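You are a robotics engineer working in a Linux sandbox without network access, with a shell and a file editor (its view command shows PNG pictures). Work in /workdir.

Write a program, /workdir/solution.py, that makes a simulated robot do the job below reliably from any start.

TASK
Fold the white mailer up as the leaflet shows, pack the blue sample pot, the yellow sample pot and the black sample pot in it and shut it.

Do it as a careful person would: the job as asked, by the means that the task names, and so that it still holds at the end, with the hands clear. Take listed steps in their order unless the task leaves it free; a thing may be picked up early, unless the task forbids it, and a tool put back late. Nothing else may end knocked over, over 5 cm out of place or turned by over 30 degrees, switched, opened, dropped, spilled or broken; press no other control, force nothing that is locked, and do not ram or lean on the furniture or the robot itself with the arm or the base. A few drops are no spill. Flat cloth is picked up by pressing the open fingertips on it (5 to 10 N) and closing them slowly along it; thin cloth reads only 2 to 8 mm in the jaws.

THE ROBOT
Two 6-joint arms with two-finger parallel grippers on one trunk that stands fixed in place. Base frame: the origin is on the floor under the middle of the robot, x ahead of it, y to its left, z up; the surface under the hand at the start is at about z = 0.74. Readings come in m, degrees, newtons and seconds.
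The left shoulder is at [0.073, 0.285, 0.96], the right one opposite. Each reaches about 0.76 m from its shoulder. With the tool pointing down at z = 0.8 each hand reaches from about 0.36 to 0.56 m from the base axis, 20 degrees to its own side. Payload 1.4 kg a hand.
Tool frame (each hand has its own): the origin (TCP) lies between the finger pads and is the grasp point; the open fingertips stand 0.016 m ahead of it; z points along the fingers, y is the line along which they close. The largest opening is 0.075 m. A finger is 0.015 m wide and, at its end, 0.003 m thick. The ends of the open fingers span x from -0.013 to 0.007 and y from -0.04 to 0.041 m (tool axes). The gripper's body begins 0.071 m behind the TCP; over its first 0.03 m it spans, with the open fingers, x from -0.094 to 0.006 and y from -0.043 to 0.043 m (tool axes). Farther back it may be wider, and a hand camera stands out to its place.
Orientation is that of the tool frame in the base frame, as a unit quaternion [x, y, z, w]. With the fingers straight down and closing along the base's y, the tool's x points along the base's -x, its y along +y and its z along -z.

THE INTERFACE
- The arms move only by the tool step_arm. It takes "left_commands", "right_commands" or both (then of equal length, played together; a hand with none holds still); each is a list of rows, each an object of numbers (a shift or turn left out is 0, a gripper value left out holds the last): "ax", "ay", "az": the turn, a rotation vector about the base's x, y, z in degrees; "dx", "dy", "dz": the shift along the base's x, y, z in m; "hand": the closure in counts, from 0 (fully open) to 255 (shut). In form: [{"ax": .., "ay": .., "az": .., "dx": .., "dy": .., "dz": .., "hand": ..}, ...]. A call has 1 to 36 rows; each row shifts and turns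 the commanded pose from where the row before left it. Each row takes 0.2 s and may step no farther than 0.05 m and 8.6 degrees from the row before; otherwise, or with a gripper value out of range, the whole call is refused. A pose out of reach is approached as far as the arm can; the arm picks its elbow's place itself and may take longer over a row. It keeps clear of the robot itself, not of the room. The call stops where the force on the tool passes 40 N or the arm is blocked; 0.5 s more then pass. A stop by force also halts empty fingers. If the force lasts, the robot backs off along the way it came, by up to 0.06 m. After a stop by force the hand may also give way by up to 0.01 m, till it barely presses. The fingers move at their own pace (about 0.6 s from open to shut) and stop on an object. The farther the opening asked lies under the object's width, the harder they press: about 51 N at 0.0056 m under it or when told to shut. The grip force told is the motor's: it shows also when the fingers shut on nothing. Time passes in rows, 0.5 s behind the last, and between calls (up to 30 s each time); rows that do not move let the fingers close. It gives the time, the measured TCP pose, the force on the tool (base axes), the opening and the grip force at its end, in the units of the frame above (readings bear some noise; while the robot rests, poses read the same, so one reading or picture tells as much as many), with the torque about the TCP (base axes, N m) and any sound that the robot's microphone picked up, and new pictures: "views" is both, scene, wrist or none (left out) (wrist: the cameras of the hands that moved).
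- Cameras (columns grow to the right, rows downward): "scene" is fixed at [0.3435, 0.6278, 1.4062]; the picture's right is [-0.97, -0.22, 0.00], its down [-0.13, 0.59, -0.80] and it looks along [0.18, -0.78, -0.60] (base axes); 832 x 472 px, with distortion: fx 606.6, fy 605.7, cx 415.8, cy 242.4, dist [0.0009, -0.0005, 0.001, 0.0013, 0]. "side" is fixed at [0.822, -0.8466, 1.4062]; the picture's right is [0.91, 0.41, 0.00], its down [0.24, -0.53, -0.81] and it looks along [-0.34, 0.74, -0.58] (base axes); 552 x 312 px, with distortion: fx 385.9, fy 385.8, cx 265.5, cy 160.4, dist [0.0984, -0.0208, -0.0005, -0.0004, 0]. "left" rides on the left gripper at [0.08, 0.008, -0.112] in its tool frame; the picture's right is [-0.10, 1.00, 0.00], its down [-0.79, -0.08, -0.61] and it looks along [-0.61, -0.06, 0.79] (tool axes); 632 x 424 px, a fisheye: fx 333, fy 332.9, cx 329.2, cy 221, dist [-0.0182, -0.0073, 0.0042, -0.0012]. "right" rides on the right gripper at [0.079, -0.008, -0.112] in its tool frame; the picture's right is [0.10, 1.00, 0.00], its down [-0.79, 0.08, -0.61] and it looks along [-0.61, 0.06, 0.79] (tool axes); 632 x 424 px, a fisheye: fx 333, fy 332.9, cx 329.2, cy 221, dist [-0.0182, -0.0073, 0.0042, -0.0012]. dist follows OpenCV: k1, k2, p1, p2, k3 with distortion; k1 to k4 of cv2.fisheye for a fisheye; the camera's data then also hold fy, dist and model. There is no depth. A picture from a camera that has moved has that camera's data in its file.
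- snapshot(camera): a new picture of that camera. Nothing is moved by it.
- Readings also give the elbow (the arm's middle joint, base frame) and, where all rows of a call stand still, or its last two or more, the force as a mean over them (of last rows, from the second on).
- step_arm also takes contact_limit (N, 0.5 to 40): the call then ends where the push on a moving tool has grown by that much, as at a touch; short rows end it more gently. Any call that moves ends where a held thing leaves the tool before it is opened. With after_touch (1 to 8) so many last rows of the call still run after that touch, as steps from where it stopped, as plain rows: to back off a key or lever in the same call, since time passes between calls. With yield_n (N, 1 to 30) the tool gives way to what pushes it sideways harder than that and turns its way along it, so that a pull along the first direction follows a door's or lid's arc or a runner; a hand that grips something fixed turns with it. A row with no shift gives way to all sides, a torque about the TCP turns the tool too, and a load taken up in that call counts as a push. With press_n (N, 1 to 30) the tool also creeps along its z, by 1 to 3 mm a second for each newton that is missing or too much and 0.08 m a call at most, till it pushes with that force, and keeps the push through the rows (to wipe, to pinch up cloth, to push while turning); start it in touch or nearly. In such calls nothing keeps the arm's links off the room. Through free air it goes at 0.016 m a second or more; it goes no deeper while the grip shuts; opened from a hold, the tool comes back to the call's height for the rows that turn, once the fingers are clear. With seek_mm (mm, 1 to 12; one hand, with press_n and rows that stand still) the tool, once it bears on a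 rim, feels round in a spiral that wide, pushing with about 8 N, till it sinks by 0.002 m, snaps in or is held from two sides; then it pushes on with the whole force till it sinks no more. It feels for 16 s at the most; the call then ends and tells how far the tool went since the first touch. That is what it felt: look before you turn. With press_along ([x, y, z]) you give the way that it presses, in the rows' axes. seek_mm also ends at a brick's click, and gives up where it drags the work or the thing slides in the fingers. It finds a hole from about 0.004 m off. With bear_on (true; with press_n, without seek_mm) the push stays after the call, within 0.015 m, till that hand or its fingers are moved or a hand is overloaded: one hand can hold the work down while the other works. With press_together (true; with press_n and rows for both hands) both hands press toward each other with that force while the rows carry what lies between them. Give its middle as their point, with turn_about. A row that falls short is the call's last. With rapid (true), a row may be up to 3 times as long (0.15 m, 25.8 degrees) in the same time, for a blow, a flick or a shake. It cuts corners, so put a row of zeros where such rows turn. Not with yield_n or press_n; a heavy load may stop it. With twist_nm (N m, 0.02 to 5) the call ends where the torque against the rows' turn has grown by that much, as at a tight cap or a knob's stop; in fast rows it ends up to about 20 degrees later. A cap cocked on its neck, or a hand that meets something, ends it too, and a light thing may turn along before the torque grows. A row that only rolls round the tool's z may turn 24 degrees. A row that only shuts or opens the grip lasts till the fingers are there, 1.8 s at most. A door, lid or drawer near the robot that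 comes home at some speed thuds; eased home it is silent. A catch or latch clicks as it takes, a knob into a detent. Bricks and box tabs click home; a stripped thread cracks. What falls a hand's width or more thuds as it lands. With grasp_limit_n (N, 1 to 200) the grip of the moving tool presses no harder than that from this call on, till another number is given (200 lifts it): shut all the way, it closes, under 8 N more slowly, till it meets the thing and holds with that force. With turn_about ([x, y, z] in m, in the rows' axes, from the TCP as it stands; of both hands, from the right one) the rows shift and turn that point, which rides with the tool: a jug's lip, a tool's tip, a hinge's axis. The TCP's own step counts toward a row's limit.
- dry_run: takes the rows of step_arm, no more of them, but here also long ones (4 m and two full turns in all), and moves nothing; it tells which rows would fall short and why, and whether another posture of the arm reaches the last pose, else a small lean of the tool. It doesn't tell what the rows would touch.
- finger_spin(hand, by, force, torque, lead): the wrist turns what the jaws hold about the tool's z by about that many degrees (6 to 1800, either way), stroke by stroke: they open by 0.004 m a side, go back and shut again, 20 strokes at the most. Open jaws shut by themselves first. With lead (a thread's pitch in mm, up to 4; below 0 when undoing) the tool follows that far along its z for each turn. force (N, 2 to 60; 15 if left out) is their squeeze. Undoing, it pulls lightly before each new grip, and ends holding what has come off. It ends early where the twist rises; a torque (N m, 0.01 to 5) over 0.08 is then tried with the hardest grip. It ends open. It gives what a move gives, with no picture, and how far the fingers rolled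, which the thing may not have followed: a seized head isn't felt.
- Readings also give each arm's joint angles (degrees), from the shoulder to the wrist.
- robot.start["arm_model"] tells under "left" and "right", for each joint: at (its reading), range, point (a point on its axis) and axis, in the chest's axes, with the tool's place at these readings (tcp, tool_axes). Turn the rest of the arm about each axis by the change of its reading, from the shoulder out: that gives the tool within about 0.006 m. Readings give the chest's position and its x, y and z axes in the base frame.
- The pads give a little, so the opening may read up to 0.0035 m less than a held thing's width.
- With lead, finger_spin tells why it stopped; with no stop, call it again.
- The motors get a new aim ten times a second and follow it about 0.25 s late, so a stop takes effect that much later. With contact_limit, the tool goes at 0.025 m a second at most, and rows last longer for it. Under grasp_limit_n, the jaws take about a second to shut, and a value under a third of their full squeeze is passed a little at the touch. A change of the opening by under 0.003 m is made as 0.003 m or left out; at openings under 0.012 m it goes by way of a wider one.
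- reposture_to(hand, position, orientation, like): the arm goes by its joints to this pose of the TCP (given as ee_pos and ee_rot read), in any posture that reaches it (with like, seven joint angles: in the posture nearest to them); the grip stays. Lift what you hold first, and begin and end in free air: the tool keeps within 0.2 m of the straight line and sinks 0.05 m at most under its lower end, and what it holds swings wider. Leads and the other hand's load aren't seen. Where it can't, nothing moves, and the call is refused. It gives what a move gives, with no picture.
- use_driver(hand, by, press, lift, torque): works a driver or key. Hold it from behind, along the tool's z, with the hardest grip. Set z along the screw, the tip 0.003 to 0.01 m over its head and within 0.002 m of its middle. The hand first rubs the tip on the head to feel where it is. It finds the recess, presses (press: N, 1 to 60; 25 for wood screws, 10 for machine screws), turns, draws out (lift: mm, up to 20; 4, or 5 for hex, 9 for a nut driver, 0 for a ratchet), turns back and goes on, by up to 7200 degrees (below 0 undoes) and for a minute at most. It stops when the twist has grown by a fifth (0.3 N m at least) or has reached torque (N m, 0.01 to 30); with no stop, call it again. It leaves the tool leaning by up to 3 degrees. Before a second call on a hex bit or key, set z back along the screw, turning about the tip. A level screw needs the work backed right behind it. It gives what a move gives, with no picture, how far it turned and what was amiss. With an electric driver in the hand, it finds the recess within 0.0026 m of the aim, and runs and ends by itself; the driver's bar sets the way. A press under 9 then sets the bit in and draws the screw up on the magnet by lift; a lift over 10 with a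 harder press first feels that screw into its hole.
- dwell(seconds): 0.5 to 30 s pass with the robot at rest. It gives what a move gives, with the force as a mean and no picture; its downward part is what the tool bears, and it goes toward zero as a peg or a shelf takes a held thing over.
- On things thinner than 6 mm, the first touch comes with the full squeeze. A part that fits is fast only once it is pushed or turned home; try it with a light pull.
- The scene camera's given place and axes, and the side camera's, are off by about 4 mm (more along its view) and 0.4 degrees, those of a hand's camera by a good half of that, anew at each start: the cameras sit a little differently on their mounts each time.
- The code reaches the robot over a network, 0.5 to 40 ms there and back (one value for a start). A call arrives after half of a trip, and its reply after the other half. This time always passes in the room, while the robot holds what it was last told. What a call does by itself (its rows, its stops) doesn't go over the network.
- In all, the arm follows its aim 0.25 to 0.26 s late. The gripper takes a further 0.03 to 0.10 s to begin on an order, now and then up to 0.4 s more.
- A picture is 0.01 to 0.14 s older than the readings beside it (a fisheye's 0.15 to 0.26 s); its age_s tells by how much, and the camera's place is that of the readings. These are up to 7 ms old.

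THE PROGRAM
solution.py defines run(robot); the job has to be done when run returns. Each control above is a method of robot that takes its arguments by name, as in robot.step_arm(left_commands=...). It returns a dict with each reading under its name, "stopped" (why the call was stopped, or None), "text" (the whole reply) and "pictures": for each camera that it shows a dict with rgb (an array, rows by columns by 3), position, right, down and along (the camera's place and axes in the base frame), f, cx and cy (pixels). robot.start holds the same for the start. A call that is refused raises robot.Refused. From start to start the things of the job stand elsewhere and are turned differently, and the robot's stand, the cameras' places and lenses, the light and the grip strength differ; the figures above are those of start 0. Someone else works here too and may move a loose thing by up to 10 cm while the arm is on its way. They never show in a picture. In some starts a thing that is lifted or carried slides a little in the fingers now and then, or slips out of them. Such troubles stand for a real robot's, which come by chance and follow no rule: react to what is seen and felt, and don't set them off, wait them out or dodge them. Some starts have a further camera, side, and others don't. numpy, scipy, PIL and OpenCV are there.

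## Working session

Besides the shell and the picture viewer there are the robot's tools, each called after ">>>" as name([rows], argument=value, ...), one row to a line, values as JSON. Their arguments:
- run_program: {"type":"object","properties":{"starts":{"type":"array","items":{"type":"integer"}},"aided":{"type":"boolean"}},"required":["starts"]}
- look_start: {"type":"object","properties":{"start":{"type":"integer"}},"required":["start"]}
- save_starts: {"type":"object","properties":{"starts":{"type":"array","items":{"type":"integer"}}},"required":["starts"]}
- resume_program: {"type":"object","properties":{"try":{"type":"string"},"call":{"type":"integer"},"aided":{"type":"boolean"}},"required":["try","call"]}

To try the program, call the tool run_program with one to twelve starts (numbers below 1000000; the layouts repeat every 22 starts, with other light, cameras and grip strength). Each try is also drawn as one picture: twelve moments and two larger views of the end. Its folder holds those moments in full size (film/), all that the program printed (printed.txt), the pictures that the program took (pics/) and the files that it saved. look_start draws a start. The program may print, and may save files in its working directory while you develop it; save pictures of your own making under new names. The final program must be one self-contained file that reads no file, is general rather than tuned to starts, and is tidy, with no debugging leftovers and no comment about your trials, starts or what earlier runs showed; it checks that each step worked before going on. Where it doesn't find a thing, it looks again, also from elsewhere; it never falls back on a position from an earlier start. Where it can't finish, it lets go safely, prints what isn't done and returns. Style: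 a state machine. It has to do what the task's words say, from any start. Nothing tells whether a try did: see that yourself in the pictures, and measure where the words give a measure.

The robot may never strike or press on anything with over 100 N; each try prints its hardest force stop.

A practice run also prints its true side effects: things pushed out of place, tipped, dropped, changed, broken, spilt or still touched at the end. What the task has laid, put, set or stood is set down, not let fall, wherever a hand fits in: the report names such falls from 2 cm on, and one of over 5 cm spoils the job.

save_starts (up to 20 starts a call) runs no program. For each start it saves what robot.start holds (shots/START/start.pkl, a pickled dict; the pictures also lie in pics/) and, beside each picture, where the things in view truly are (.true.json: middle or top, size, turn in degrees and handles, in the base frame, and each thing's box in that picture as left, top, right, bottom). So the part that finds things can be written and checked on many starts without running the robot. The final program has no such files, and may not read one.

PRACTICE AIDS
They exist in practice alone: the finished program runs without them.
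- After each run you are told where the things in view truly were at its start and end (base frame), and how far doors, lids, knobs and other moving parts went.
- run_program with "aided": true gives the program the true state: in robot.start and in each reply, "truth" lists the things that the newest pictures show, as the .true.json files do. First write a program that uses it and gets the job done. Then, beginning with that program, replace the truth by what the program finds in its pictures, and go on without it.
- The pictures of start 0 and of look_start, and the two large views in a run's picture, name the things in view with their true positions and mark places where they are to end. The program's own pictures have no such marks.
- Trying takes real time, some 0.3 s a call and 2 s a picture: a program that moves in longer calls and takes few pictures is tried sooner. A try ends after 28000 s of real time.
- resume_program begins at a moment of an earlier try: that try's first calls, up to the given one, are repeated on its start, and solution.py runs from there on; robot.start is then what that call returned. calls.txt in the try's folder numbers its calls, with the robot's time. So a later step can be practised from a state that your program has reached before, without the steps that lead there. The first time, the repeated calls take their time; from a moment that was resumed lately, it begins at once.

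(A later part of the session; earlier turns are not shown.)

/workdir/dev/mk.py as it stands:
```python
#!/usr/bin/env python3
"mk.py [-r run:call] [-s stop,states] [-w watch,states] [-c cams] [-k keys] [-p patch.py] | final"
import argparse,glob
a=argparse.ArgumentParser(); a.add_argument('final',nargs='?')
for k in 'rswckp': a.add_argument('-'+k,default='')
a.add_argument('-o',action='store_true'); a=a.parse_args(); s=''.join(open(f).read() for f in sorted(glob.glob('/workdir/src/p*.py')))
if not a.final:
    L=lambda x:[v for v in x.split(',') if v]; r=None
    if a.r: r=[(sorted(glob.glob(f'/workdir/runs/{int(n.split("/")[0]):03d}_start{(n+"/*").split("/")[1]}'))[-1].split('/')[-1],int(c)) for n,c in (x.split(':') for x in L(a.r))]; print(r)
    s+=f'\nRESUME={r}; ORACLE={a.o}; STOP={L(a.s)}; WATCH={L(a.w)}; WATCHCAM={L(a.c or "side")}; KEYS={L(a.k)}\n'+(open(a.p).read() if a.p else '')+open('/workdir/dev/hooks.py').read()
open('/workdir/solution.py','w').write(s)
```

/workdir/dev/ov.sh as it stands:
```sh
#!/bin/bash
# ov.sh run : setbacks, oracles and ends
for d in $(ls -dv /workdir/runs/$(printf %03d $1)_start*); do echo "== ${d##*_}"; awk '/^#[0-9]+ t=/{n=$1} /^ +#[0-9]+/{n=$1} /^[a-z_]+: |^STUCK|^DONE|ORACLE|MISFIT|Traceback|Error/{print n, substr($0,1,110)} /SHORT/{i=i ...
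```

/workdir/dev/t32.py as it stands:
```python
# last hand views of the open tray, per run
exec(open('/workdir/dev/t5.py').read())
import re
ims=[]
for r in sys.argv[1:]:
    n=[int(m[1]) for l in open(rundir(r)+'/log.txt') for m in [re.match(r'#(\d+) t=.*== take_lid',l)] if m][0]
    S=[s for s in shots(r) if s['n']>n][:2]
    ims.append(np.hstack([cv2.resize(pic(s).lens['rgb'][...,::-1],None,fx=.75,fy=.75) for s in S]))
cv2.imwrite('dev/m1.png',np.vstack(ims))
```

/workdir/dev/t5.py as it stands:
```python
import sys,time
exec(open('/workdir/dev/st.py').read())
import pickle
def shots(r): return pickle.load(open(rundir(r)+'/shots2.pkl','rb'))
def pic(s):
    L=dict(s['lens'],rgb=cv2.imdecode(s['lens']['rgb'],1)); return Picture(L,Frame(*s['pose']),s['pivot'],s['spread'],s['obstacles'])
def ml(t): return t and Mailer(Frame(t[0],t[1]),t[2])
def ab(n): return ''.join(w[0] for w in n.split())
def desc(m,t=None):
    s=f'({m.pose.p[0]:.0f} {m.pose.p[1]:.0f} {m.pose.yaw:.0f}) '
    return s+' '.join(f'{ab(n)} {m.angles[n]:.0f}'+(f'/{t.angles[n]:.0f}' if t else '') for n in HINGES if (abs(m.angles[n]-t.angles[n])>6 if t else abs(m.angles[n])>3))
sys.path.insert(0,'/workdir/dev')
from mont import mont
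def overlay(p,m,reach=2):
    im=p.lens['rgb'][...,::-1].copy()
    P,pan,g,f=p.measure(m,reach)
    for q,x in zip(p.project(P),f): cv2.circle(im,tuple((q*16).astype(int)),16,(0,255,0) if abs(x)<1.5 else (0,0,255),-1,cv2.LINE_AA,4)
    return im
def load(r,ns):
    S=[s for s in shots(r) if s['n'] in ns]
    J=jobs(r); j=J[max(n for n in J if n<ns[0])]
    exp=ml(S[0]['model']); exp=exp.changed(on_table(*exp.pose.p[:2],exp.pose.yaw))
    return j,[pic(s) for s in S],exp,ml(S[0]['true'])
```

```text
truly, at the end (base frame, m): white mailer middle [0.447, 0.037, 0.741], turned -81.0 degrees; blue sample pot middle [0.462, 0.068, 0.755], turned 93.0 degrees; white mailer inside top [0.451, 0.038, 0.743], turned -81.0 degrees; yellow sample pot middle [0.471, 0.014, 0.755], turned 138.0 degrees; black sample pot middle [0.423, 0.033, 0.755], turned -101.0 degrees; white mailer left wall top middle [0.433, 0.126, 0.805], turned to 79.9 degrees (shut 90.0, open 0.0); white mailer left front ear middle [0.399, 0.121, 0.772], turned to 89.5 degrees (shut 90.0, open 0.0); white mailer left outer wall middle [0.433, 0.129, 0.773], turned to 89.6 degrees (shut 90.0, open 0.0); white mailer left inner wall middle [0.434, 0.122, 0.775], turned to 99.4 degrees (shut 90.0, open 0.0); white mailer left lid wing middle [0.435, 0.113, 0.779], turned to 103.2 degrees (shut 90.0, open 0.0); white mailer left back ear middle [0.466, 0.131, 0.771], turned to 89.6 degrees (shut 90.0, open 0.0); white mailer lid middle [0.448, 0.037, 0.802], turned to 91.0 degrees (shut 90.0, open 0.0); white mailer front wall middle [0.386, 0.027, 0.773], turned to 89.2 degrees (shut 90.0, open 0.0); white mailer tuck flap middle [0.389, 0.028, 0.772], turned to 88.6 degrees (shut 90.0, open 0.0); white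 mailer right front ear middle [0.428, -0.057, 0.772], turned to 89.5 degrees (shut 90.0, open 0.0); white mailer right wall top middle [0.462, -0.052, 0.805], turned to 82.0 degrees (shut 90.0, open 0.0)
truly, parts that move: white mailer left wall top turns from 90 (shut) to 0 (open) degrees: 0 at the start, 0 to 98.4 on the way, 79.9 at the end; white mailer left inner wall turns from 90 (shut) to 0 (open) degrees: 0 at the start, 0 to 104.6 on the way, 99.4 at the end; white mailer left outer wall turns from 90 (shut) to 0 (open) degrees: 0 at the start, 0 to 90.4 on the way, 89.6 at the end; white mailer left front ear turns from 90 (shut) to 0 (open) degrees: -0 at the start, -27.5 to 150 on the way, 89.5 at the end; white mailer left back ear turns from 90 (shut) to 0 (open) degrees: 0 at the start, 0 to 153.7 on the way, 89.6 at the end; white mailer front wall turns from 90 (shut) to 0 (open) degrees: 0 at the start, 0 to 147.9 on the way, 89.2 at the end; white mailer right front ear turns from 90 (shut) to 0 (open) degrees: -0 at the start, -27.5 to 150.5 on the way, 89.5 at the end; white mailer back wall turns from 90 (shut) to 0 (open) degrees: -0 at the start, -0.2 to 91.2 on the way, 91.2 at the end
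DONE #465 t=838 real=1300 end

start 126: the program ran to its end; ended at 845 s after 456 calls; force stops 1, the hardest at 40 N; side effects: none; picture: runs/116_start126/film.png
truly, at the start (base frame, m): white mailer middle [0.488, -0.087, 0.741], turned -17.0 degrees; blue sample pot middle [0.256, 0.108, 0.752], turned 177.0 degrees; white mailer inside top [0.489, -0.084, 0.743], turned -17.0 degrees; yellow sample pot middle [0.372, -0.419, 0.752], turned -121.0 degrees; black sample pot middle [0.571, -0.359, 0.752], turned 36.0 degrees; white mailer left inner wall middle [0.303, -0.031, 0.741], turned to 0.0 degrees (shut 90.0, open 0.0); white mailer left wall top middle [0.335, -0.041, 0.741], turned to 0.0 degrees (shut 90.0, open 0.0); white mailer left back ear middle [0.403, 0.035, 0.741], turned to 0.0 degrees (shut 90.0, open 0.0); white mailer left outer wall middle [0.369, -0.051, 0.741], turned to 0.0 degrees (shut 90.0, open 0.0); white mailer front wall middle [0.461, -0.176, 0.741], turned to 0.0 degrees (shut 90.0, open 0.0); white mailer left front ear middle [0.349, -0.141, 0.741], turned to -0.0 degrees (shut 90.0, open 0.0); white mailer left lid wing middle [0.441, 0.121, 0.741], turned to 0.0 degrees (shut 90.0, open 0.0); white mailer right front ear middle [0.574, -0.209, 0.741], turned to -0.0 degrees (shut 90.0, open 0.0); white mailer back wall middle [0.515, 0.002, 0.741], turned to -0.0 degrees (shut 90.0, open 0.0); white mailer lid middle [0.542, 0.089, 0.741], turned to -0.0 degrees (shut 90.0, open 0.0); white mailer right outer wall middle [0.608, -0.124, 0.741], turned to 0.0 degrees (shut 90.0, open 0.0)
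truly, at the end (base frame, m): white mailer middle [0.45, 0.047, 0.741], turned -81.0 degrees; blue sample pot middle [0.466, 0.079, 0.755], turned -98.0 degrees; white mailer inside top [0.454, 0.047, 0.743], turned -81.0 degrees; yellow sample pot middle [0.474, 0.021, 0.755], turned -93.0 degrees; black sample pot middle [0.427, 0.041, 0.755], turned 56.0 degrees; white mailer left wall top middle [0.436, 0.136, 0.805], turned to 80.2 degrees (shut 90.0, open 0.0); white mailer left front ear middle [0.402, 0.13, 0.772], turned to 89.5 degrees (shut 90.0, open 0.0); white mailer left outer wall middle [0.435, 0.139, 0.773], turned to 89.6 degrees (shut 90.0, open 0.0); white mailer left inner wall middle [0.437, 0.132, 0.775], turned to 99.1 degrees (shut 90.0, open 0.0); white mailer left lid wing middle [0.438, 0.122, 0.779], turned to 103.2 degrees (shut 90.0, open 0.0); white mailer left back ear middle [0.469, 0.141, 0.771], turned to 89.6 degrees (shut 90.0, open 0.0); white mailer lid middle [0.45, 0.047, 0.802], turned to 91.0 degrees (shut 90.0, open 0.0); white mailer front wall middle [0.389, 0.037, 0.773], turned to 89.2 degrees (shut 90.0, open 0.0); white mailer tuck flap middle [0.392, 0.038, 0.772], turned to 88.6 degrees (shut 90.0, open 0.0); white mailer right front ear middle [0.429, -0.048, 0.772], turned to 89.5 degrees (shut 90.0, open 0.0); white mailer right wall top middle [0.464, -0.043, 0.805], turned to 81.2 degrees (shut 90.0, open 0.0)
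truly, parts that move: white mailer left inner wall turns from 90 (shut) to 0 (open) degrees: 0 at the start, 0 to 111.1 on the way, 99.1 at the end; white mailer left wall top turns from 90 (shut) to 0 (open) degrees: 0 at the start, 0 to 98.1 on the way, 80.2 at the end; white mailer left back ear turns from 90 (shut) to 0 (open) degrees: 0 at the start, 0 to 153.9 on the way, 89.6 at the end; white mailer left outer wall turns from 90 (shut) to 0 (open) degrees: 0 at the start, 0 to 90.4 on the way, 89.6 at the end; white mailer front wall turns from 90 (shut) to 0 (open) degrees: 0 at the start, 0 to 149.1 on the way, 89.2 at the end; white mailer left front ear turns from 90 (shut) to 0 (open) degrees: -0 at the start, -30.2 to 150.5 on the way, 89.5 at the end; white mailer left lid wing turns from 90 (shut) to 0 (open) degrees: 0 at the start, -0.8 to 172 on the way, 103.2 at the end; white mailer right front ear turns from 90 (shut) to 0 (open) degrees: -0 at the start, -30.2 to 151.4 on the way, 89.5 at the end
DONE #456 t=845 real=1295 end

start 127: the program ran to its end; ended at 889 s after 504 calls; force stops 0; side effects: none; picture: runs/116_start127/film.png
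truly, at the start (base frame, m): white mailer middle [0.447, 0.221, 0.741], turned 85.0 degrees; blue sample pot middle [0.26, 0.444, 0.752], turned 153.0 degrees; white mailer inside top [0.443, 0.222, 0.743], turned 85.0 degrees; yellow sample pot middle [0.435, -0.225, 0.752], turned -122.0 degrees; black sample pot middle [0.592, -0.186, 0.752], turned 147.0 degrees; white mailer lid middle [0.263, 0.236, 0.741], turned to -0.0 degrees (shut 90.0, open 0.0); white mailer back wall middle [0.354, 0.229, 0.741], turned to -0.0 degrees (shut 90.0, open 0.0); white mailer right lid wing middle [0.27, 0.341, 0.741], turned to 0.0 degrees (shut 90.0, open 0.0); white mailer right back ear middle [0.365, 0.346, 0.741], turned to 0.0 degrees (shut 90.0, open 0.0); white mailer tuck flap middle [0.175, 0.243, 0.741], turned to -0.0 degrees (shut 90.0, open 0.0); white mailer left lid wing middle [0.253, 0.131, 0.741], turned to 0.0 degrees (shut 90.0, open 0.0); white mailer left back ear middle [0.346, 0.112, 0.741], turned to 0.0 degrees (shut 90.0, open 0.0); white mailer right outer wall middle [0.457, 0.346, 0.741], turned to 0.0 degrees (shut 90.0, open 0.0); white mailer right wall top middle [0.46, 0.381, 0.741], turned to 0.0 degrees (shut 90.0, open 0.0); white mailer left outer wall middle [0.437, 0.097, 0.741], turned to 0.0 degrees (shut 90.0, open 0.0); white mailer right inner wall middle [0.462, 0.415, 0.741], turned to 0.0 degrees (shut 90.0, open 0.0)
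truly, at the end (base frame, m): white mailer middle [0.437, 0.044, 0.741], turned -82.0 degrees; blue sample pot middle [0.455, 0.073, 0.755], turned 96.0 degrees; white mailer inside top [0.441, 0.045, 0.743], turned -82.0 degrees; yellow sample pot middle [0.453, 0.018, 0.755], turned -128.0 degrees; white mailer left wall top middle [0.425, 0.134, 0.805], turned to 79.7 degrees (shut 90.0, open 0.0); white mailer left front ear middle [0.391, 0.129, 0.772], turned to 89.6 degrees (shut 90.0, open 0.0); white mailer left outer wall middle [0.424, 0.137, 0.773], turned to 89.6 degrees (shut 90.0, open 0.0); white mailer left inner wall middle [0.425, 0.13, 0.775], turned to 99.6 degrees (shut 90.0, open 0.0); white mailer left lid wing middle [0.427, 0.12, 0.779], turned to 103.2 degrees (shut 90.0, open 0.0); white mailer left back ear middle [0.458, 0.138, 0.771], turned to 89.6 degrees (shut 90.0, open 0.0); white mailer lid middle [0.437, 0.044, 0.802], turned to 91.0 degrees (shut 90.0, open 0.0); white mailer right front ear middle [0.415, -0.05, 0.772], turned to 89.5 degrees (shut 90.0, open 0.0); white mailer front wall middle [0.376, 0.036, 0.773], turned to 89.2 degrees (shut 90.0, open 0.0); white mailer tuck flap middle [0.379, 0.036, 0.772], turned to 88.5 degrees (shut 90.0, open 0.0); white mailer right wall top middle [0.45, -0.045, 0.805], turned to 81.0 degrees (shut 90.0, open 0.0); white mailer right outer wall middle [0.45, -0.048, 0.773], turned to 89.6 degrees (shut 90.0, open 0.0)
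truly, parts that move: white mailer lid turns from 90 (shut) to 0 (open) degrees: -0 at the start, -1.9 to 91.1 on the way, 91 at the end; white mailer back wall turns from 90 (shut) to 0 (open) degrees: -0 at the start, -0.2 to 91.2 on the way, 91.2 at the end; white mailer right lid wing turns from 90 (shut) to 0 (open) degrees: 0 at the start, -0.6 to 172 on the way, 103.3 at the end; white mailer right back ear turns from 90 (shut) to 0 (open) degrees: 0 at the start, 0 to 153 on the way, 89.6 at the end; white mailer tuck flap turns from 90 (shut) to 0 (open) degrees: -0 at the start, -0 to 115.2 on the way, 88.5 at the end; white mailer left lid wing turns from 90 (shut) to 0 (open) degrees: 0 at the start, 0 to 172 on the way, 103.2 at the end; white mailer left back ear turns from 90 (shut) to 0 (open) degrees: 0 at the start, 0 to 154 on the way, 89.6 at the end; white mailer right outer wall turns from 90 (shut) to 0 (open) degrees: 0 at the start, -0.1 to 90.4 on the way, 89.6 at the end
DONE #504 t=889 real=1336 end

start 128: the program ran to its end; ended at 872 s after 466 calls; force stops 0; side effects: none; picture: runs/116_start128/film.png
truly, at the start (base frame, m): white mailer middle [0.472, 0.069, 0.741], turned 161.0 degrees; blue sample pot middle [0.457, 0.253, 0.752], turned 131.0 degrees; white mailer inside top [0.471, 0.065, 0.743], turned 161.0 degrees; yellow sample pot middle [0.656, -0.401, 0.752], turned -163.0 degrees; black sample pot middle [0.444, -0.396, 0.752], turned -121.0 degrees; white mailer tuck flap middle [0.385, -0.189, 0.741], turned to -0.0 degrees (shut 90.0, open 0.0); white mailer lid middle [0.413, -0.106, 0.741], turned to -0.0 degrees (shut 90.0, open 0.0); white mailer right lid wing middle [0.313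, -0.073, 0.741], turned to 0.0 degrees (shut 90.0, open 0.0); white mailer right back ear middle [0.332, 0.02, 0.741], turned to 0.0 degrees (shut 90.0, open 0.0); white mailer right inner wall middle [0.288, 0.131, 0.741], turned to 0.0 degrees (shut 90.0, open 0.0); white mailer right wall top middle [0.321, 0.12, 0.741], turned to 0.0 degrees (shut 90.0, open 0.0); white mailer right outer wall middle [0.354, 0.109, 0.741], turned to 0.0 degrees (shut 90.0, open 0.0); white mailer left lid wing middle [0.513, -0.14, 0.741], turned to 0.0 degrees (shut 90.0, open 0.0); white mailer back wall middle [0.443, -0.019, 0.741], turned to -0.0 degrees (shut 90.0, open 0.0); white mailer right front ear middle [0.39, 0.194, 0.741], turned to -0.0 degrees (shut 90.0, open 0.0); white mailer left back ear middle [0.554, -0.055, 0.741], turned to 0.0 degrees (shut 90.0, open 0.0)
truly, at the end (base frame, m): white mailer middle [0.447, 0.052, 0.741], turned -80.0 degrees; blue sample pot middle [0.463, 0.084, 0.755], turned 149.0 degrees; white mailer inside top [0.451, 0.053, 0.743], turned -80.0 degrees; yellow sample pot middle [0.476, 0.031, 0.755], turned -145.0 degrees; black sample pot middle [0.425, 0.049, 0.755], turned -95.0 degrees; white mailer left wall top middle [0.432, 0.141, 0.805], turned to 79.8 degrees (shut 90.0, open 0.0); white mailer left front ear middle [0.398, 0.135, 0.772], turned to 89.6 degrees (shut 90.0, open 0.0); white mailer left outer wall middle [0.431, 0.144, 0.773], turned to 89.6 degrees (shut 90.0, open 0.0); white mailer left inner wall middle [0.432, 0.137, 0.775], turned to 99.5 degrees (shut 90.0, open 0.0); white mailer left lid wing middle [0.434, 0.128, 0.779], turned to 103.2 degrees (shut 90.0, open 0.0); white mailer left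 back ear middle [0.465, 0.146, 0.771], turned to 89.6 degrees (shut 90.0, open 0.0); white mailer lid middle [0.447, 0.052, 0.802], turned to 91.1 degrees (shut 90.0, open 0.0); white mailer front wall middle [0.386, 0.042, 0.773], turned to 89.2 degrees (shut 90.0, open 0.0); white mailer tuck flap middle [0.389, 0.042, 0.772], turned to 88.5 degrees (shut 90.0, open 0.0); white mailer right front ear middle [0.428, -0.043, 0.772], turned to 89.5 degrees (shut 90.0, open 0.0); white mailer right wall top middle [0.462, -0.037, 0.805], turned to 82.4 degrees (shut 90.0, open 0.0)
truly, parts that move: white mailer tuck flap turns from 90 (shut) to 0 (open) degrees: -0 at the start, -0 to 115.2 on the way, 88.5 at the end; white mailer lid turns from 90 (shut) to 0 (open) degrees: -0 at the start, -1.5 to 91.1 on the way, 91.1 at the end; white mailer right lid wing turns from 90 (shut) to 0 (open) degrees: 0 at the start, 0 to 172 on the way, 103.3 at the end; white mailer right back ear turns from 90 (shut) to 0 (open) degrees: 0 at the start, 0 to 153.7 on the way, 89.6 at the end; white mailer right inner wall turns from 90 (shut) to 0 (open) degrees: 0 at the start, -0.1 to 109.1 on the way, 96.9 at the end; white mailer right wall top turns from 90 (shut) to 0 (open) degrees: 0 at the start, -0.1 to 98.1 on the way, 82.4 at the end; white mailer right outer wall turns from 90 (shut) to 0 (open) degrees: 0 at the start, 0 to 90.4 on the way, 89.6 at the end; white mailer left lid wing turns from 90 (shut) to 0 (open) degrees: 0 at the start, 0 to 172 on the way, 103.2 at the end
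DONE #466 t=872 real=1353 end

start 129: the program ran to its end; ended at 868 s after 492 calls; force stops 1, the hardest at 40 N; side effects: none; picture: runs/116_start129/film.png
truly, at the start (base frame, m): white mailer middle [0.394, -0.077, 0.741], turned -58.0 degrees; blue sample pot middle [0.426, 0.182, 0.752], turned 51.0 degrees; white mailer inside top [0.397, -0.074, 0.743], turned -58.0 degrees; yellow sample pot middle [0.3, -0.312, 0.752], turned 85.0 degrees; black sample pot middle [0.354, -0.438, 0.752], turned 166.0 degrees; white mailer left wall top middle [0.31, 0.059, 0.741], turned to 0.0 degrees (shut 90.0, open 0.0); white mailer left inner wall middle [0.291, 0.088, 0.741], turned to 0.0 degrees (shut 90.0, open 0.0); white mailer left outer wall middle [0.328, 0.03, 0.741], turned to 0.0 degrees (shut 90.0, open 0.0); white mailer right front ear middle [0.378, -0.225, 0.741], turned to -0.0 degrees (shut 90.0, open 0.0); white mailer left front ear middle [0.254, -0.025, 0.741], turned to -0.0 degrees (shut 90.0, open 0.0); white mailer right inner wall middle [0.497, -0.241, 0.741], turned to 0.0 degrees (shut 90.0, open 0.0); white mailer left back ear middle [0.41, 0.072, 0.741], turned to 0.0 degrees (shut 90.0, open 0.0); white mailer right wall top middle [0.479, -0.212, 0.741], turned to 0.0 degrees (shut 90.0, open 0.0); white mailer right outer wall middle [0.46, -0.183, 0.741], turned to 0.0 degrees (shut 90.0, open 0.0); white mailer front wall middle [0.315, -0.126, 0.741], turned to 0.0 degrees (shut 90.0, open 0.0); white mailer back wall middle [0.473, -0.027, 0.741], turned to -0.0 degrees (shut 90.0, open 0.0)
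truly, at the end (base frame, m): white mailer middle [0.453, 0.046, 0.741], turned -81.0 degrees; blue sample pot middle [0.467, 0.077, 0.755], turned 79.0 degrees; yellow sample pot middle [0.474, 0.022, 0.755], turned 114.0 degrees; black sample pot middle [0.427, 0.045, 0.755], turned -157.0 degrees; white mailer left wall top middle [0.44, 0.135, 0.805], turned to 81.1 degrees (shut 90.0, open 0.0); white mailer left front ear middle [0.406, 0.13, 0.772], turned to 89.5 degrees (shut 90.0, open 0.0); white mailer left outer wall middle [0.439, 0.138, 0.773], turned to 89.6 degrees (shut 90.0, open 0.0); white mailer left inner wall middle [0.441, 0.131, 0.775], turned to 98.1 degrees (shut 90.0, open 0.0); white mailer left lid wing middle [0.442, 0.122, 0.779], turned to 103.2 degrees (shut 90.0, open 0.0); white mailer left back ear middle [0.473, 0.14, 0.771], turned to 89.6 degrees (shut 90.0, open 0.0); white mailer lid middle [0.454, 0.046, 0.802], turned to 91.1 degrees (shut 90.0, open 0.0); white mailer front wall middle [0.392, 0.037, 0.773], turned to 89.2 degrees (shut 90.0, open 0.0); white mailer tuck flap middle [0.395, 0.037, 0.772], turned to 88.5 degrees (shut 90.0, open 0.0); white mailer right front ear middle [0.433, -0.048, 0.772], turned to 89.5 degrees (shut 90.0, open 0.0); white mailer right wall top middle [0.467, -0.043, 0.805], turned to 80.4 degrees (shut 90.0, open 0.0); white mailer right outer wall middle [0.467, -0.047, 0.773], turned to 89.6 degrees (shut 90.0, open 0.0)
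truly, parts that move: white mailer left wall top turns from 90 (shut) to 0 (open) degrees: 0 at the start, -0.1 to 98.4 on the way, 81.1 at the end; white mailer left inner wall turns from 90 (shut) to 0 (open) degrees: 0 at the start, 0 to 106.7 on the way, 98.1 at the end; white mailer left outer wall turns from 90 (shut) to 0 (open) degrees: 0 at the start, 0 to 90.4 on the way, 89.6 at the end; white mailer right front ear turns from 90 (shut) to 0 (open) degrees: -0 at the start, -24.5 to 148.2 on the way, 89.5 at the end; white mailer left front ear turns from 90 (shut) to 0 (open) degrees: -0 at the start, -24.5 to 147.7 on the way, 89.5 at the end; white mailer right inner wall turns from 90 (shut) to 0 (open) degrees: 0 at the start, 0 to 108.5 on the way, 98.9 at the end; white mailer left back ear turns from 90 (shut) to 0 (open) degrees: 0 at the start, 0 to 153.3 on the way, 89.6 at the end; white mailer right wall top turns from 90 (shut) to 0 (open) degrees: 0 at the start, -0.1 to 98.1 on the way, 80.4 at the end
DONE #492 t=868 real=1335 end

start 130: the program ran to its end; ended at 897 s after 501 calls; force stops 0; side effects: none; picture: runs/116_start130/film.png
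truly, at the start (base frame, m): white mailer middle [0.555, 0.092, 0.741], turned 79.0 degrees; blue sample pot middle [0.473, 0.446, 0.752], turned 128.0 degrees; white mailer inside top [0.551, 0.093, 0.743], turned 79.0 degrees; yellow sample pot middle [0.563, -0.227, 0.752], turned -98.0 degrees; black sample pot middle [0.657, -0.267, 0.752], turned 25.0 degrees; white mailer tuck flap middle [0.288, 0.144, 0.741], turned to -0.0 degrees (shut 90.0, open 0.0); white mailer lid middle [0.374, 0.127, 0.741], turned to -0.0 degrees (shut 90.0, open 0.0); white mailer right lid wing middle [0.393, 0.231, 0.741], turned to 0.0 degrees (shut 90.0, open 0.0); white mailer left lid wing middle [0.353, 0.024, 0.741], turned to 0.0 degrees (shut 90.0, open 0.0); white mailer back wall middle [0.463, 0.11, 0.741], turned to -0.0 degrees (shut 90.0, open 0.0); white mailer right back ear middle [0.487, 0.225, 0.741], turned to 0.0 degrees (shut 90.0, open 0.0); white mailer left back ear middle [0.442, -0.006, 0.741], turned to 0.0 degrees (shut 90.0, open 0.0); white mailer right outer wall middle [0.579, 0.215, 0.741], turned to 0.0 degrees (shut 90.0, open 0.0); white mailer left outer wall middle [0.531, -0.031, 0.741], turned to 0.0 degrees (shut 90.0, open 0.0); white mailer right wall top middle [0.585, 0.249, 0.741], turned to 0.0 degrees (shut 90.0, open 0.0); white mailer left wall top middle [0.524, -0.065, 0.741], turned to 0.0 degrees (shut 90.0, open 0.0)
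truly, at the end (base frame, m): white mailer middle [0.436, 0.033, 0.741], turned -81.0 degrees; blue sample pot middle [0.449, 0.065, 0.755], turned 119.0 degrees; white mailer inside top [0.44, 0.034, 0.743], turned -81.0 degrees; yellow sample pot middle [0.456, 0.006, 0.755], turned -99.0 degrees; black sample pot middle [0.412, 0.026, 0.755], turned 33.0 degrees; white mailer left wall top middle [0.422, 0.122, 0.805], turned to 81.6 degrees (shut 90.0, open 0.0); white mailer left front ear middle [0.388, 0.117, 0.772], turned to 89.5 degrees (shut 90.0, open 0.0); white mailer left outer wall middle [0.422, 0.125, 0.773], turned to 89.6 degrees (shut 90.0, open 0.0); white mailer left inner wall middle [0.423, 0.118, 0.774], turned to 97.7 degrees (shut 90.0, open 0.0); white mailer left lid wing middle [0.425, 0.109, 0.779], turned to 103.2 degrees (shut 90.0, open 0.0); white mailer left back ear middle [0.455, 0.127, 0.771], turned to 89.6 degrees (shut 90.0, open 0.0); white mailer lid middle [0.437, 0.033, 0.802], turned to 91.1 degrees (shut 90.0, open 0.0); white mailer right front ear middle [0.417, -0.061, 0.772], turned to 89.5 degrees (shut 90.0, open 0.0); white mailer front wall middle [0.375, 0.023, 0.773], turned to 89.2 degrees (shut 90.0, open 0.0); white mailer tuck flap middle [0.378, 0.024, 0.772], turned to 88.5 degrees (shut 90.0, open 0.0); white mailer right wall top middle [0.451, -0.056, 0.805], turned to 82.0 degrees (shut 90.0, open 0.0)
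truly, parts that move: white mailer tuck flap turns from 90 (shut) to 0 (open) degrees: -0 at the start, -0 to 115.2 on the way, 88.5 at the end; white mailer lid turns from 90 (shut) to 0 (open) degrees: -0 at the start, -1.1 to 91.1 on the way, 91.1 at the end; white mailer right lid wing turns from 90 (shut) to 0 (open) degrees: 0 at the start, -1.9 to 172 on the way, 103.3 at the end; white mailer left lid wing turns from 90 (shut) to 0 (open) degrees: 0 at the start, 0 to 172 on the way, 103.2 at the end; white mailer back wall turns from 90 (shut) to 0 (open) degrees: -0 at the start, -0.2 to 91.2 on the way, 91.2 at the end; white mailer right back ear turns from 90 (shut) to 0 (open) degrees: 0 at the start, 0 to 153.9 on the way, 89.6 at the end; white mailer left back ear turns from 90 (shut) to 0 (open) degrees: 0 at the start, 0 to 154 on the way, 89.6 at the end; white mailer right outer wall turns from 90 (shut) to 0 (open) degrees: 0 at the start, 0 to 90.4 on the way, 89.6 at the end
DONE #501 t=897 real=1376 end

start 131: the program ran to its end; ended at 932 s after 519 calls; force stops 0; side effects: none; picture: runs/116_start131/film.png
truly, at the start (base frame, m): white mailer middle [0.446, -0.058, 0.741], turned 4.0 degrees; blue sample pot middle [0.27, 0.347, 0.752], turned 133.0 degrees; white mailer inside top [0.445, -0.054, 0.743], turned 4.0 degrees; yellow sample pot middle [0.394, -0.329, 0.752], turned -12.0 degrees; black sample pot middle [0.429, -0.26, 0.752], turned -172.0 degrees; white mailer left back ear middle [0.323, 0.026, 0.741], turned to 0.0 degrees (shut 90.0, open 0.0); white mailer left lid wing middle [0.329, 0.12, 0.741], turned to 0.0 degrees (shut 90.0, open 0.0); white mailer left wall top middle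 [0.286, -0.068, 0.741], turned to 0.0 degrees (shut 90.0, open 0.0); white mailer left inner wall middle [0.252, -0.07, 0.741], turned to 0.0 degrees (shut 90.0, open 0.0); white mailer left outer wall middle [0.321, -0.066, 0.741], turned to 0.0 degrees (shut 90.0, open 0.0); white mailer left front ear middle [0.334, -0.157, 0.741], turned to -0.0 degrees (shut 90.0, open 0.0); white mailer back wall middle [0.44, 0.035, 0.741], turned to -0.0 degrees (shut 90.0, open 0.0); white mailer lid middle [0.434, 0.126, 0.741], turned to -0.0 degrees (shut 90.0, open 0.0); white mailer front wall middle [0.452, -0.151, 0.741], turned to 0.0 degrees (shut 90.0, open 0.0); white mailer tuck flap middle [0.429, 0.213, 0.741], turned to -0.0 degrees (shut 90.0, open 0.0); white mailer right lid wing middle [0.539, 0.134, 0.741], turned to 0.0 degrees (shut 90.0, open 0.0)
truly, at the end (base frame, m): white mailer middle [0.463, 0.035, 0.741], turned -91.0 degrees; blue sample pot middle [0.485, 0.062, 0.755], turned 102.0 degrees; white mailer inside top [0.467, 0.035, 0.743], turned -91.0 degrees; yellow sample pot middle [0.488, 0.007, 0.755], turned -10.0 degrees; black sample pot middle [0.441, 0.035, 0.755], turned -176.0 degrees; white mailer left wall top middle [0.464, 0.125, 0.805], turned to 79.8 degrees (shut 90.0, open 0.0); white mailer left front ear middle [0.43, 0.126, 0.772], turned to 89.6 degrees (shut 90.0, open 0.0); white mailer left outer wall middle [0.464, 0.129, 0.773], turned to 89.6 degrees (shut 90.0, open 0.0); white mailer left inner wall middle [0.464, 0.122, 0.775], turned to 99.5 degrees (shut 90.0, open 0.0); white mailer left lid wing middle [0.464, 0.112, 0.779], turned to 103.2 degrees (shut 90.0, open 0.0); white mailer left back ear middle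 [0.498, 0.125, 0.771], turned to 89.6 degrees (shut 90.0, open 0.0); white mailer front wall middle [0.401, 0.036, 0.773], turned to 89.2 degrees (shut 90.0, open 0.0); white mailer tuck flap middle [0.404, 0.036, 0.772], turned to 88.5 degrees (shut 90.0, open 0.0); white mailer lid middle [0.463, 0.035, 0.802], turned to 91.1 degrees (shut 90.0, open 0.0); white mailer right wall top middle [0.461, -0.055, 0.805], turned to 80.2 degrees (shut 90.0, open 0.0); white mailer right front ear middle [0.427, -0.054, 0.772], turned to 89.5 degrees (shut 90.0, open 0.0)
truly, parts that move: white mailer left back ear turns from 90 (shut) to 0 (open) degrees: 0 at the start, 0 to 153.7 on the way, 89.6 at the end; white mailer left lid wing turns from 90 (shut) to 0 (open) degrees: 0 at the start, 0 to 172 on the way, 103.2 at the end; white mailer left wall top turns from 90 (shut) to 0 (open) degrees: 0 at the start, 0 to 98.3 on the way, 79.8 at the end; white mailer left inner wall turns from 90 (shut) to 0 (open) degrees: 0 at the start, 0 to 111.4 on the way, 99.5 at the end; white mailer left outer wall turns from 90 (shut) to 0 (open) degrees: 0 at the start, 0 to 90.4 on the way, 89.6 at the end; white mailer left front ear turns from 90 (shut) to 0 (open) degrees: -0 at the start, -28.3 to 150.6 on the way, 89.6 at the end; white mailer back wall turns from 90 (shut) to 0 (open) degrees: -0 at the start, -0.3 to 91.2 on the way, 91.2 at the end; white mailer lid turns from 90 (shut) to 0 (open) degrees: -0 at the start, -1.9 to 91.1 on the way, 91.1 at the end
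DONE #519 t=932 real=1406 end
```

```bash
cd /workdir; dev/ov.sh 116 2>&1 | cut -c1-150 | grep -v 'MISFIT.*W\|MISFIT .fe\|    x' | head -70; grep -n '== ' runs/116_start131/log.txt | tail -14; python3 dev/t32.py 116/121 116/127
```

```text
== start120
#176 raise_front_wall: stopped in row 2 (left hand): the force on the tool passed its limit at 40 N (the readings a
#501 DONE
== start121
#340   MISFIT lwt 38/19 
#477 DONE
== start122
#83 clear_pots: the yellow pot is not in the jaws
#483 DONE
== start123
#343   MISFIT low 54/36 
#386 pack_pots: the yellow pot is not in the jaws
#506 DONE
== start124
#493 DONE
== start125
#465 DONE
== start126
#134 raise_front_wall: stopped in row 2 (right hand): the force on the tool passed its limit at 40 N (the readings 
#456 DONE
== start127
#504 DONE
== start128
#466 DONE
== start129
#87 clear_pots: the yellow pot is not in the jaws
#492 DONE
== start130
#381   MISFIT low 54/37 
#501 DONE
== start131
#363   MISFIT low 56/37 
#390 pack_pots: the blue pot is not in the jaws
#519 DONE
321:#376 t=661 real=1028 == latch_side left
328:#382 t=673 real=1046 == pack_pots right
344:#398 t=695 real=1065 == pack_pots right
359:#419 t=727 real=1102 == pack_pots right
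371:#432 t=750 real=1125 == pack_pots right
383:#445 t=774 real=1148 == pack_pots right
386:#448 t=776 real=1153 == take_lid right
393:#455 t=787 real=1164 == fold_wings right
413:#474 t=839 real=1272 == check_wings right
422:#483 t=854 real=1302 == tuck_in right
433:#493 t=875 real=1338 == shut_lid right
442:#502 t=892 real=1367 == check right
447:#507 t=905 real=1378 == shut_lid right
454:#514 t=921 real=1396 == check right
```

View /workdir/dev/m1.png

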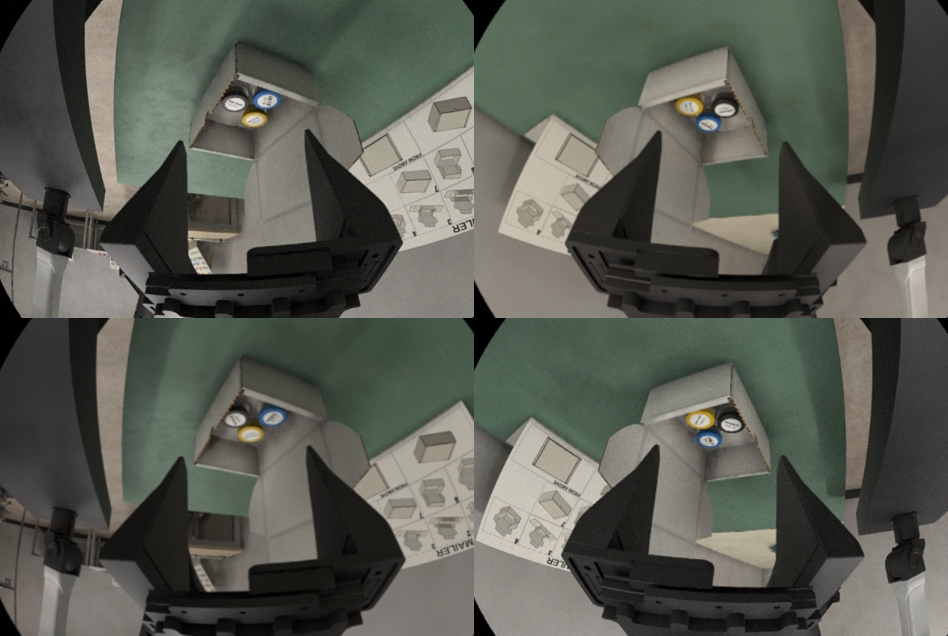

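```bash
cd /workdir && diff -r src /tmp/src_116 && python3 dev/mk.py final && wc solution.py && awk 'length>100' solution.py | wc -l && python3 -m py_compile solution.py && grep -n "open(\|pickle\|truth\|import " solution.py
```

```text
 1922 11019 92897 solution.py
0
6:import re
7:from collections import Counter, namedtuple
9:import cv2
10:import numpy as np
11:from scipy.linalg import block_diag
12:from scipy.ndimage import gaussian_filter, map_coordinates
13:from scipy.spatial.transform import Rotation
```

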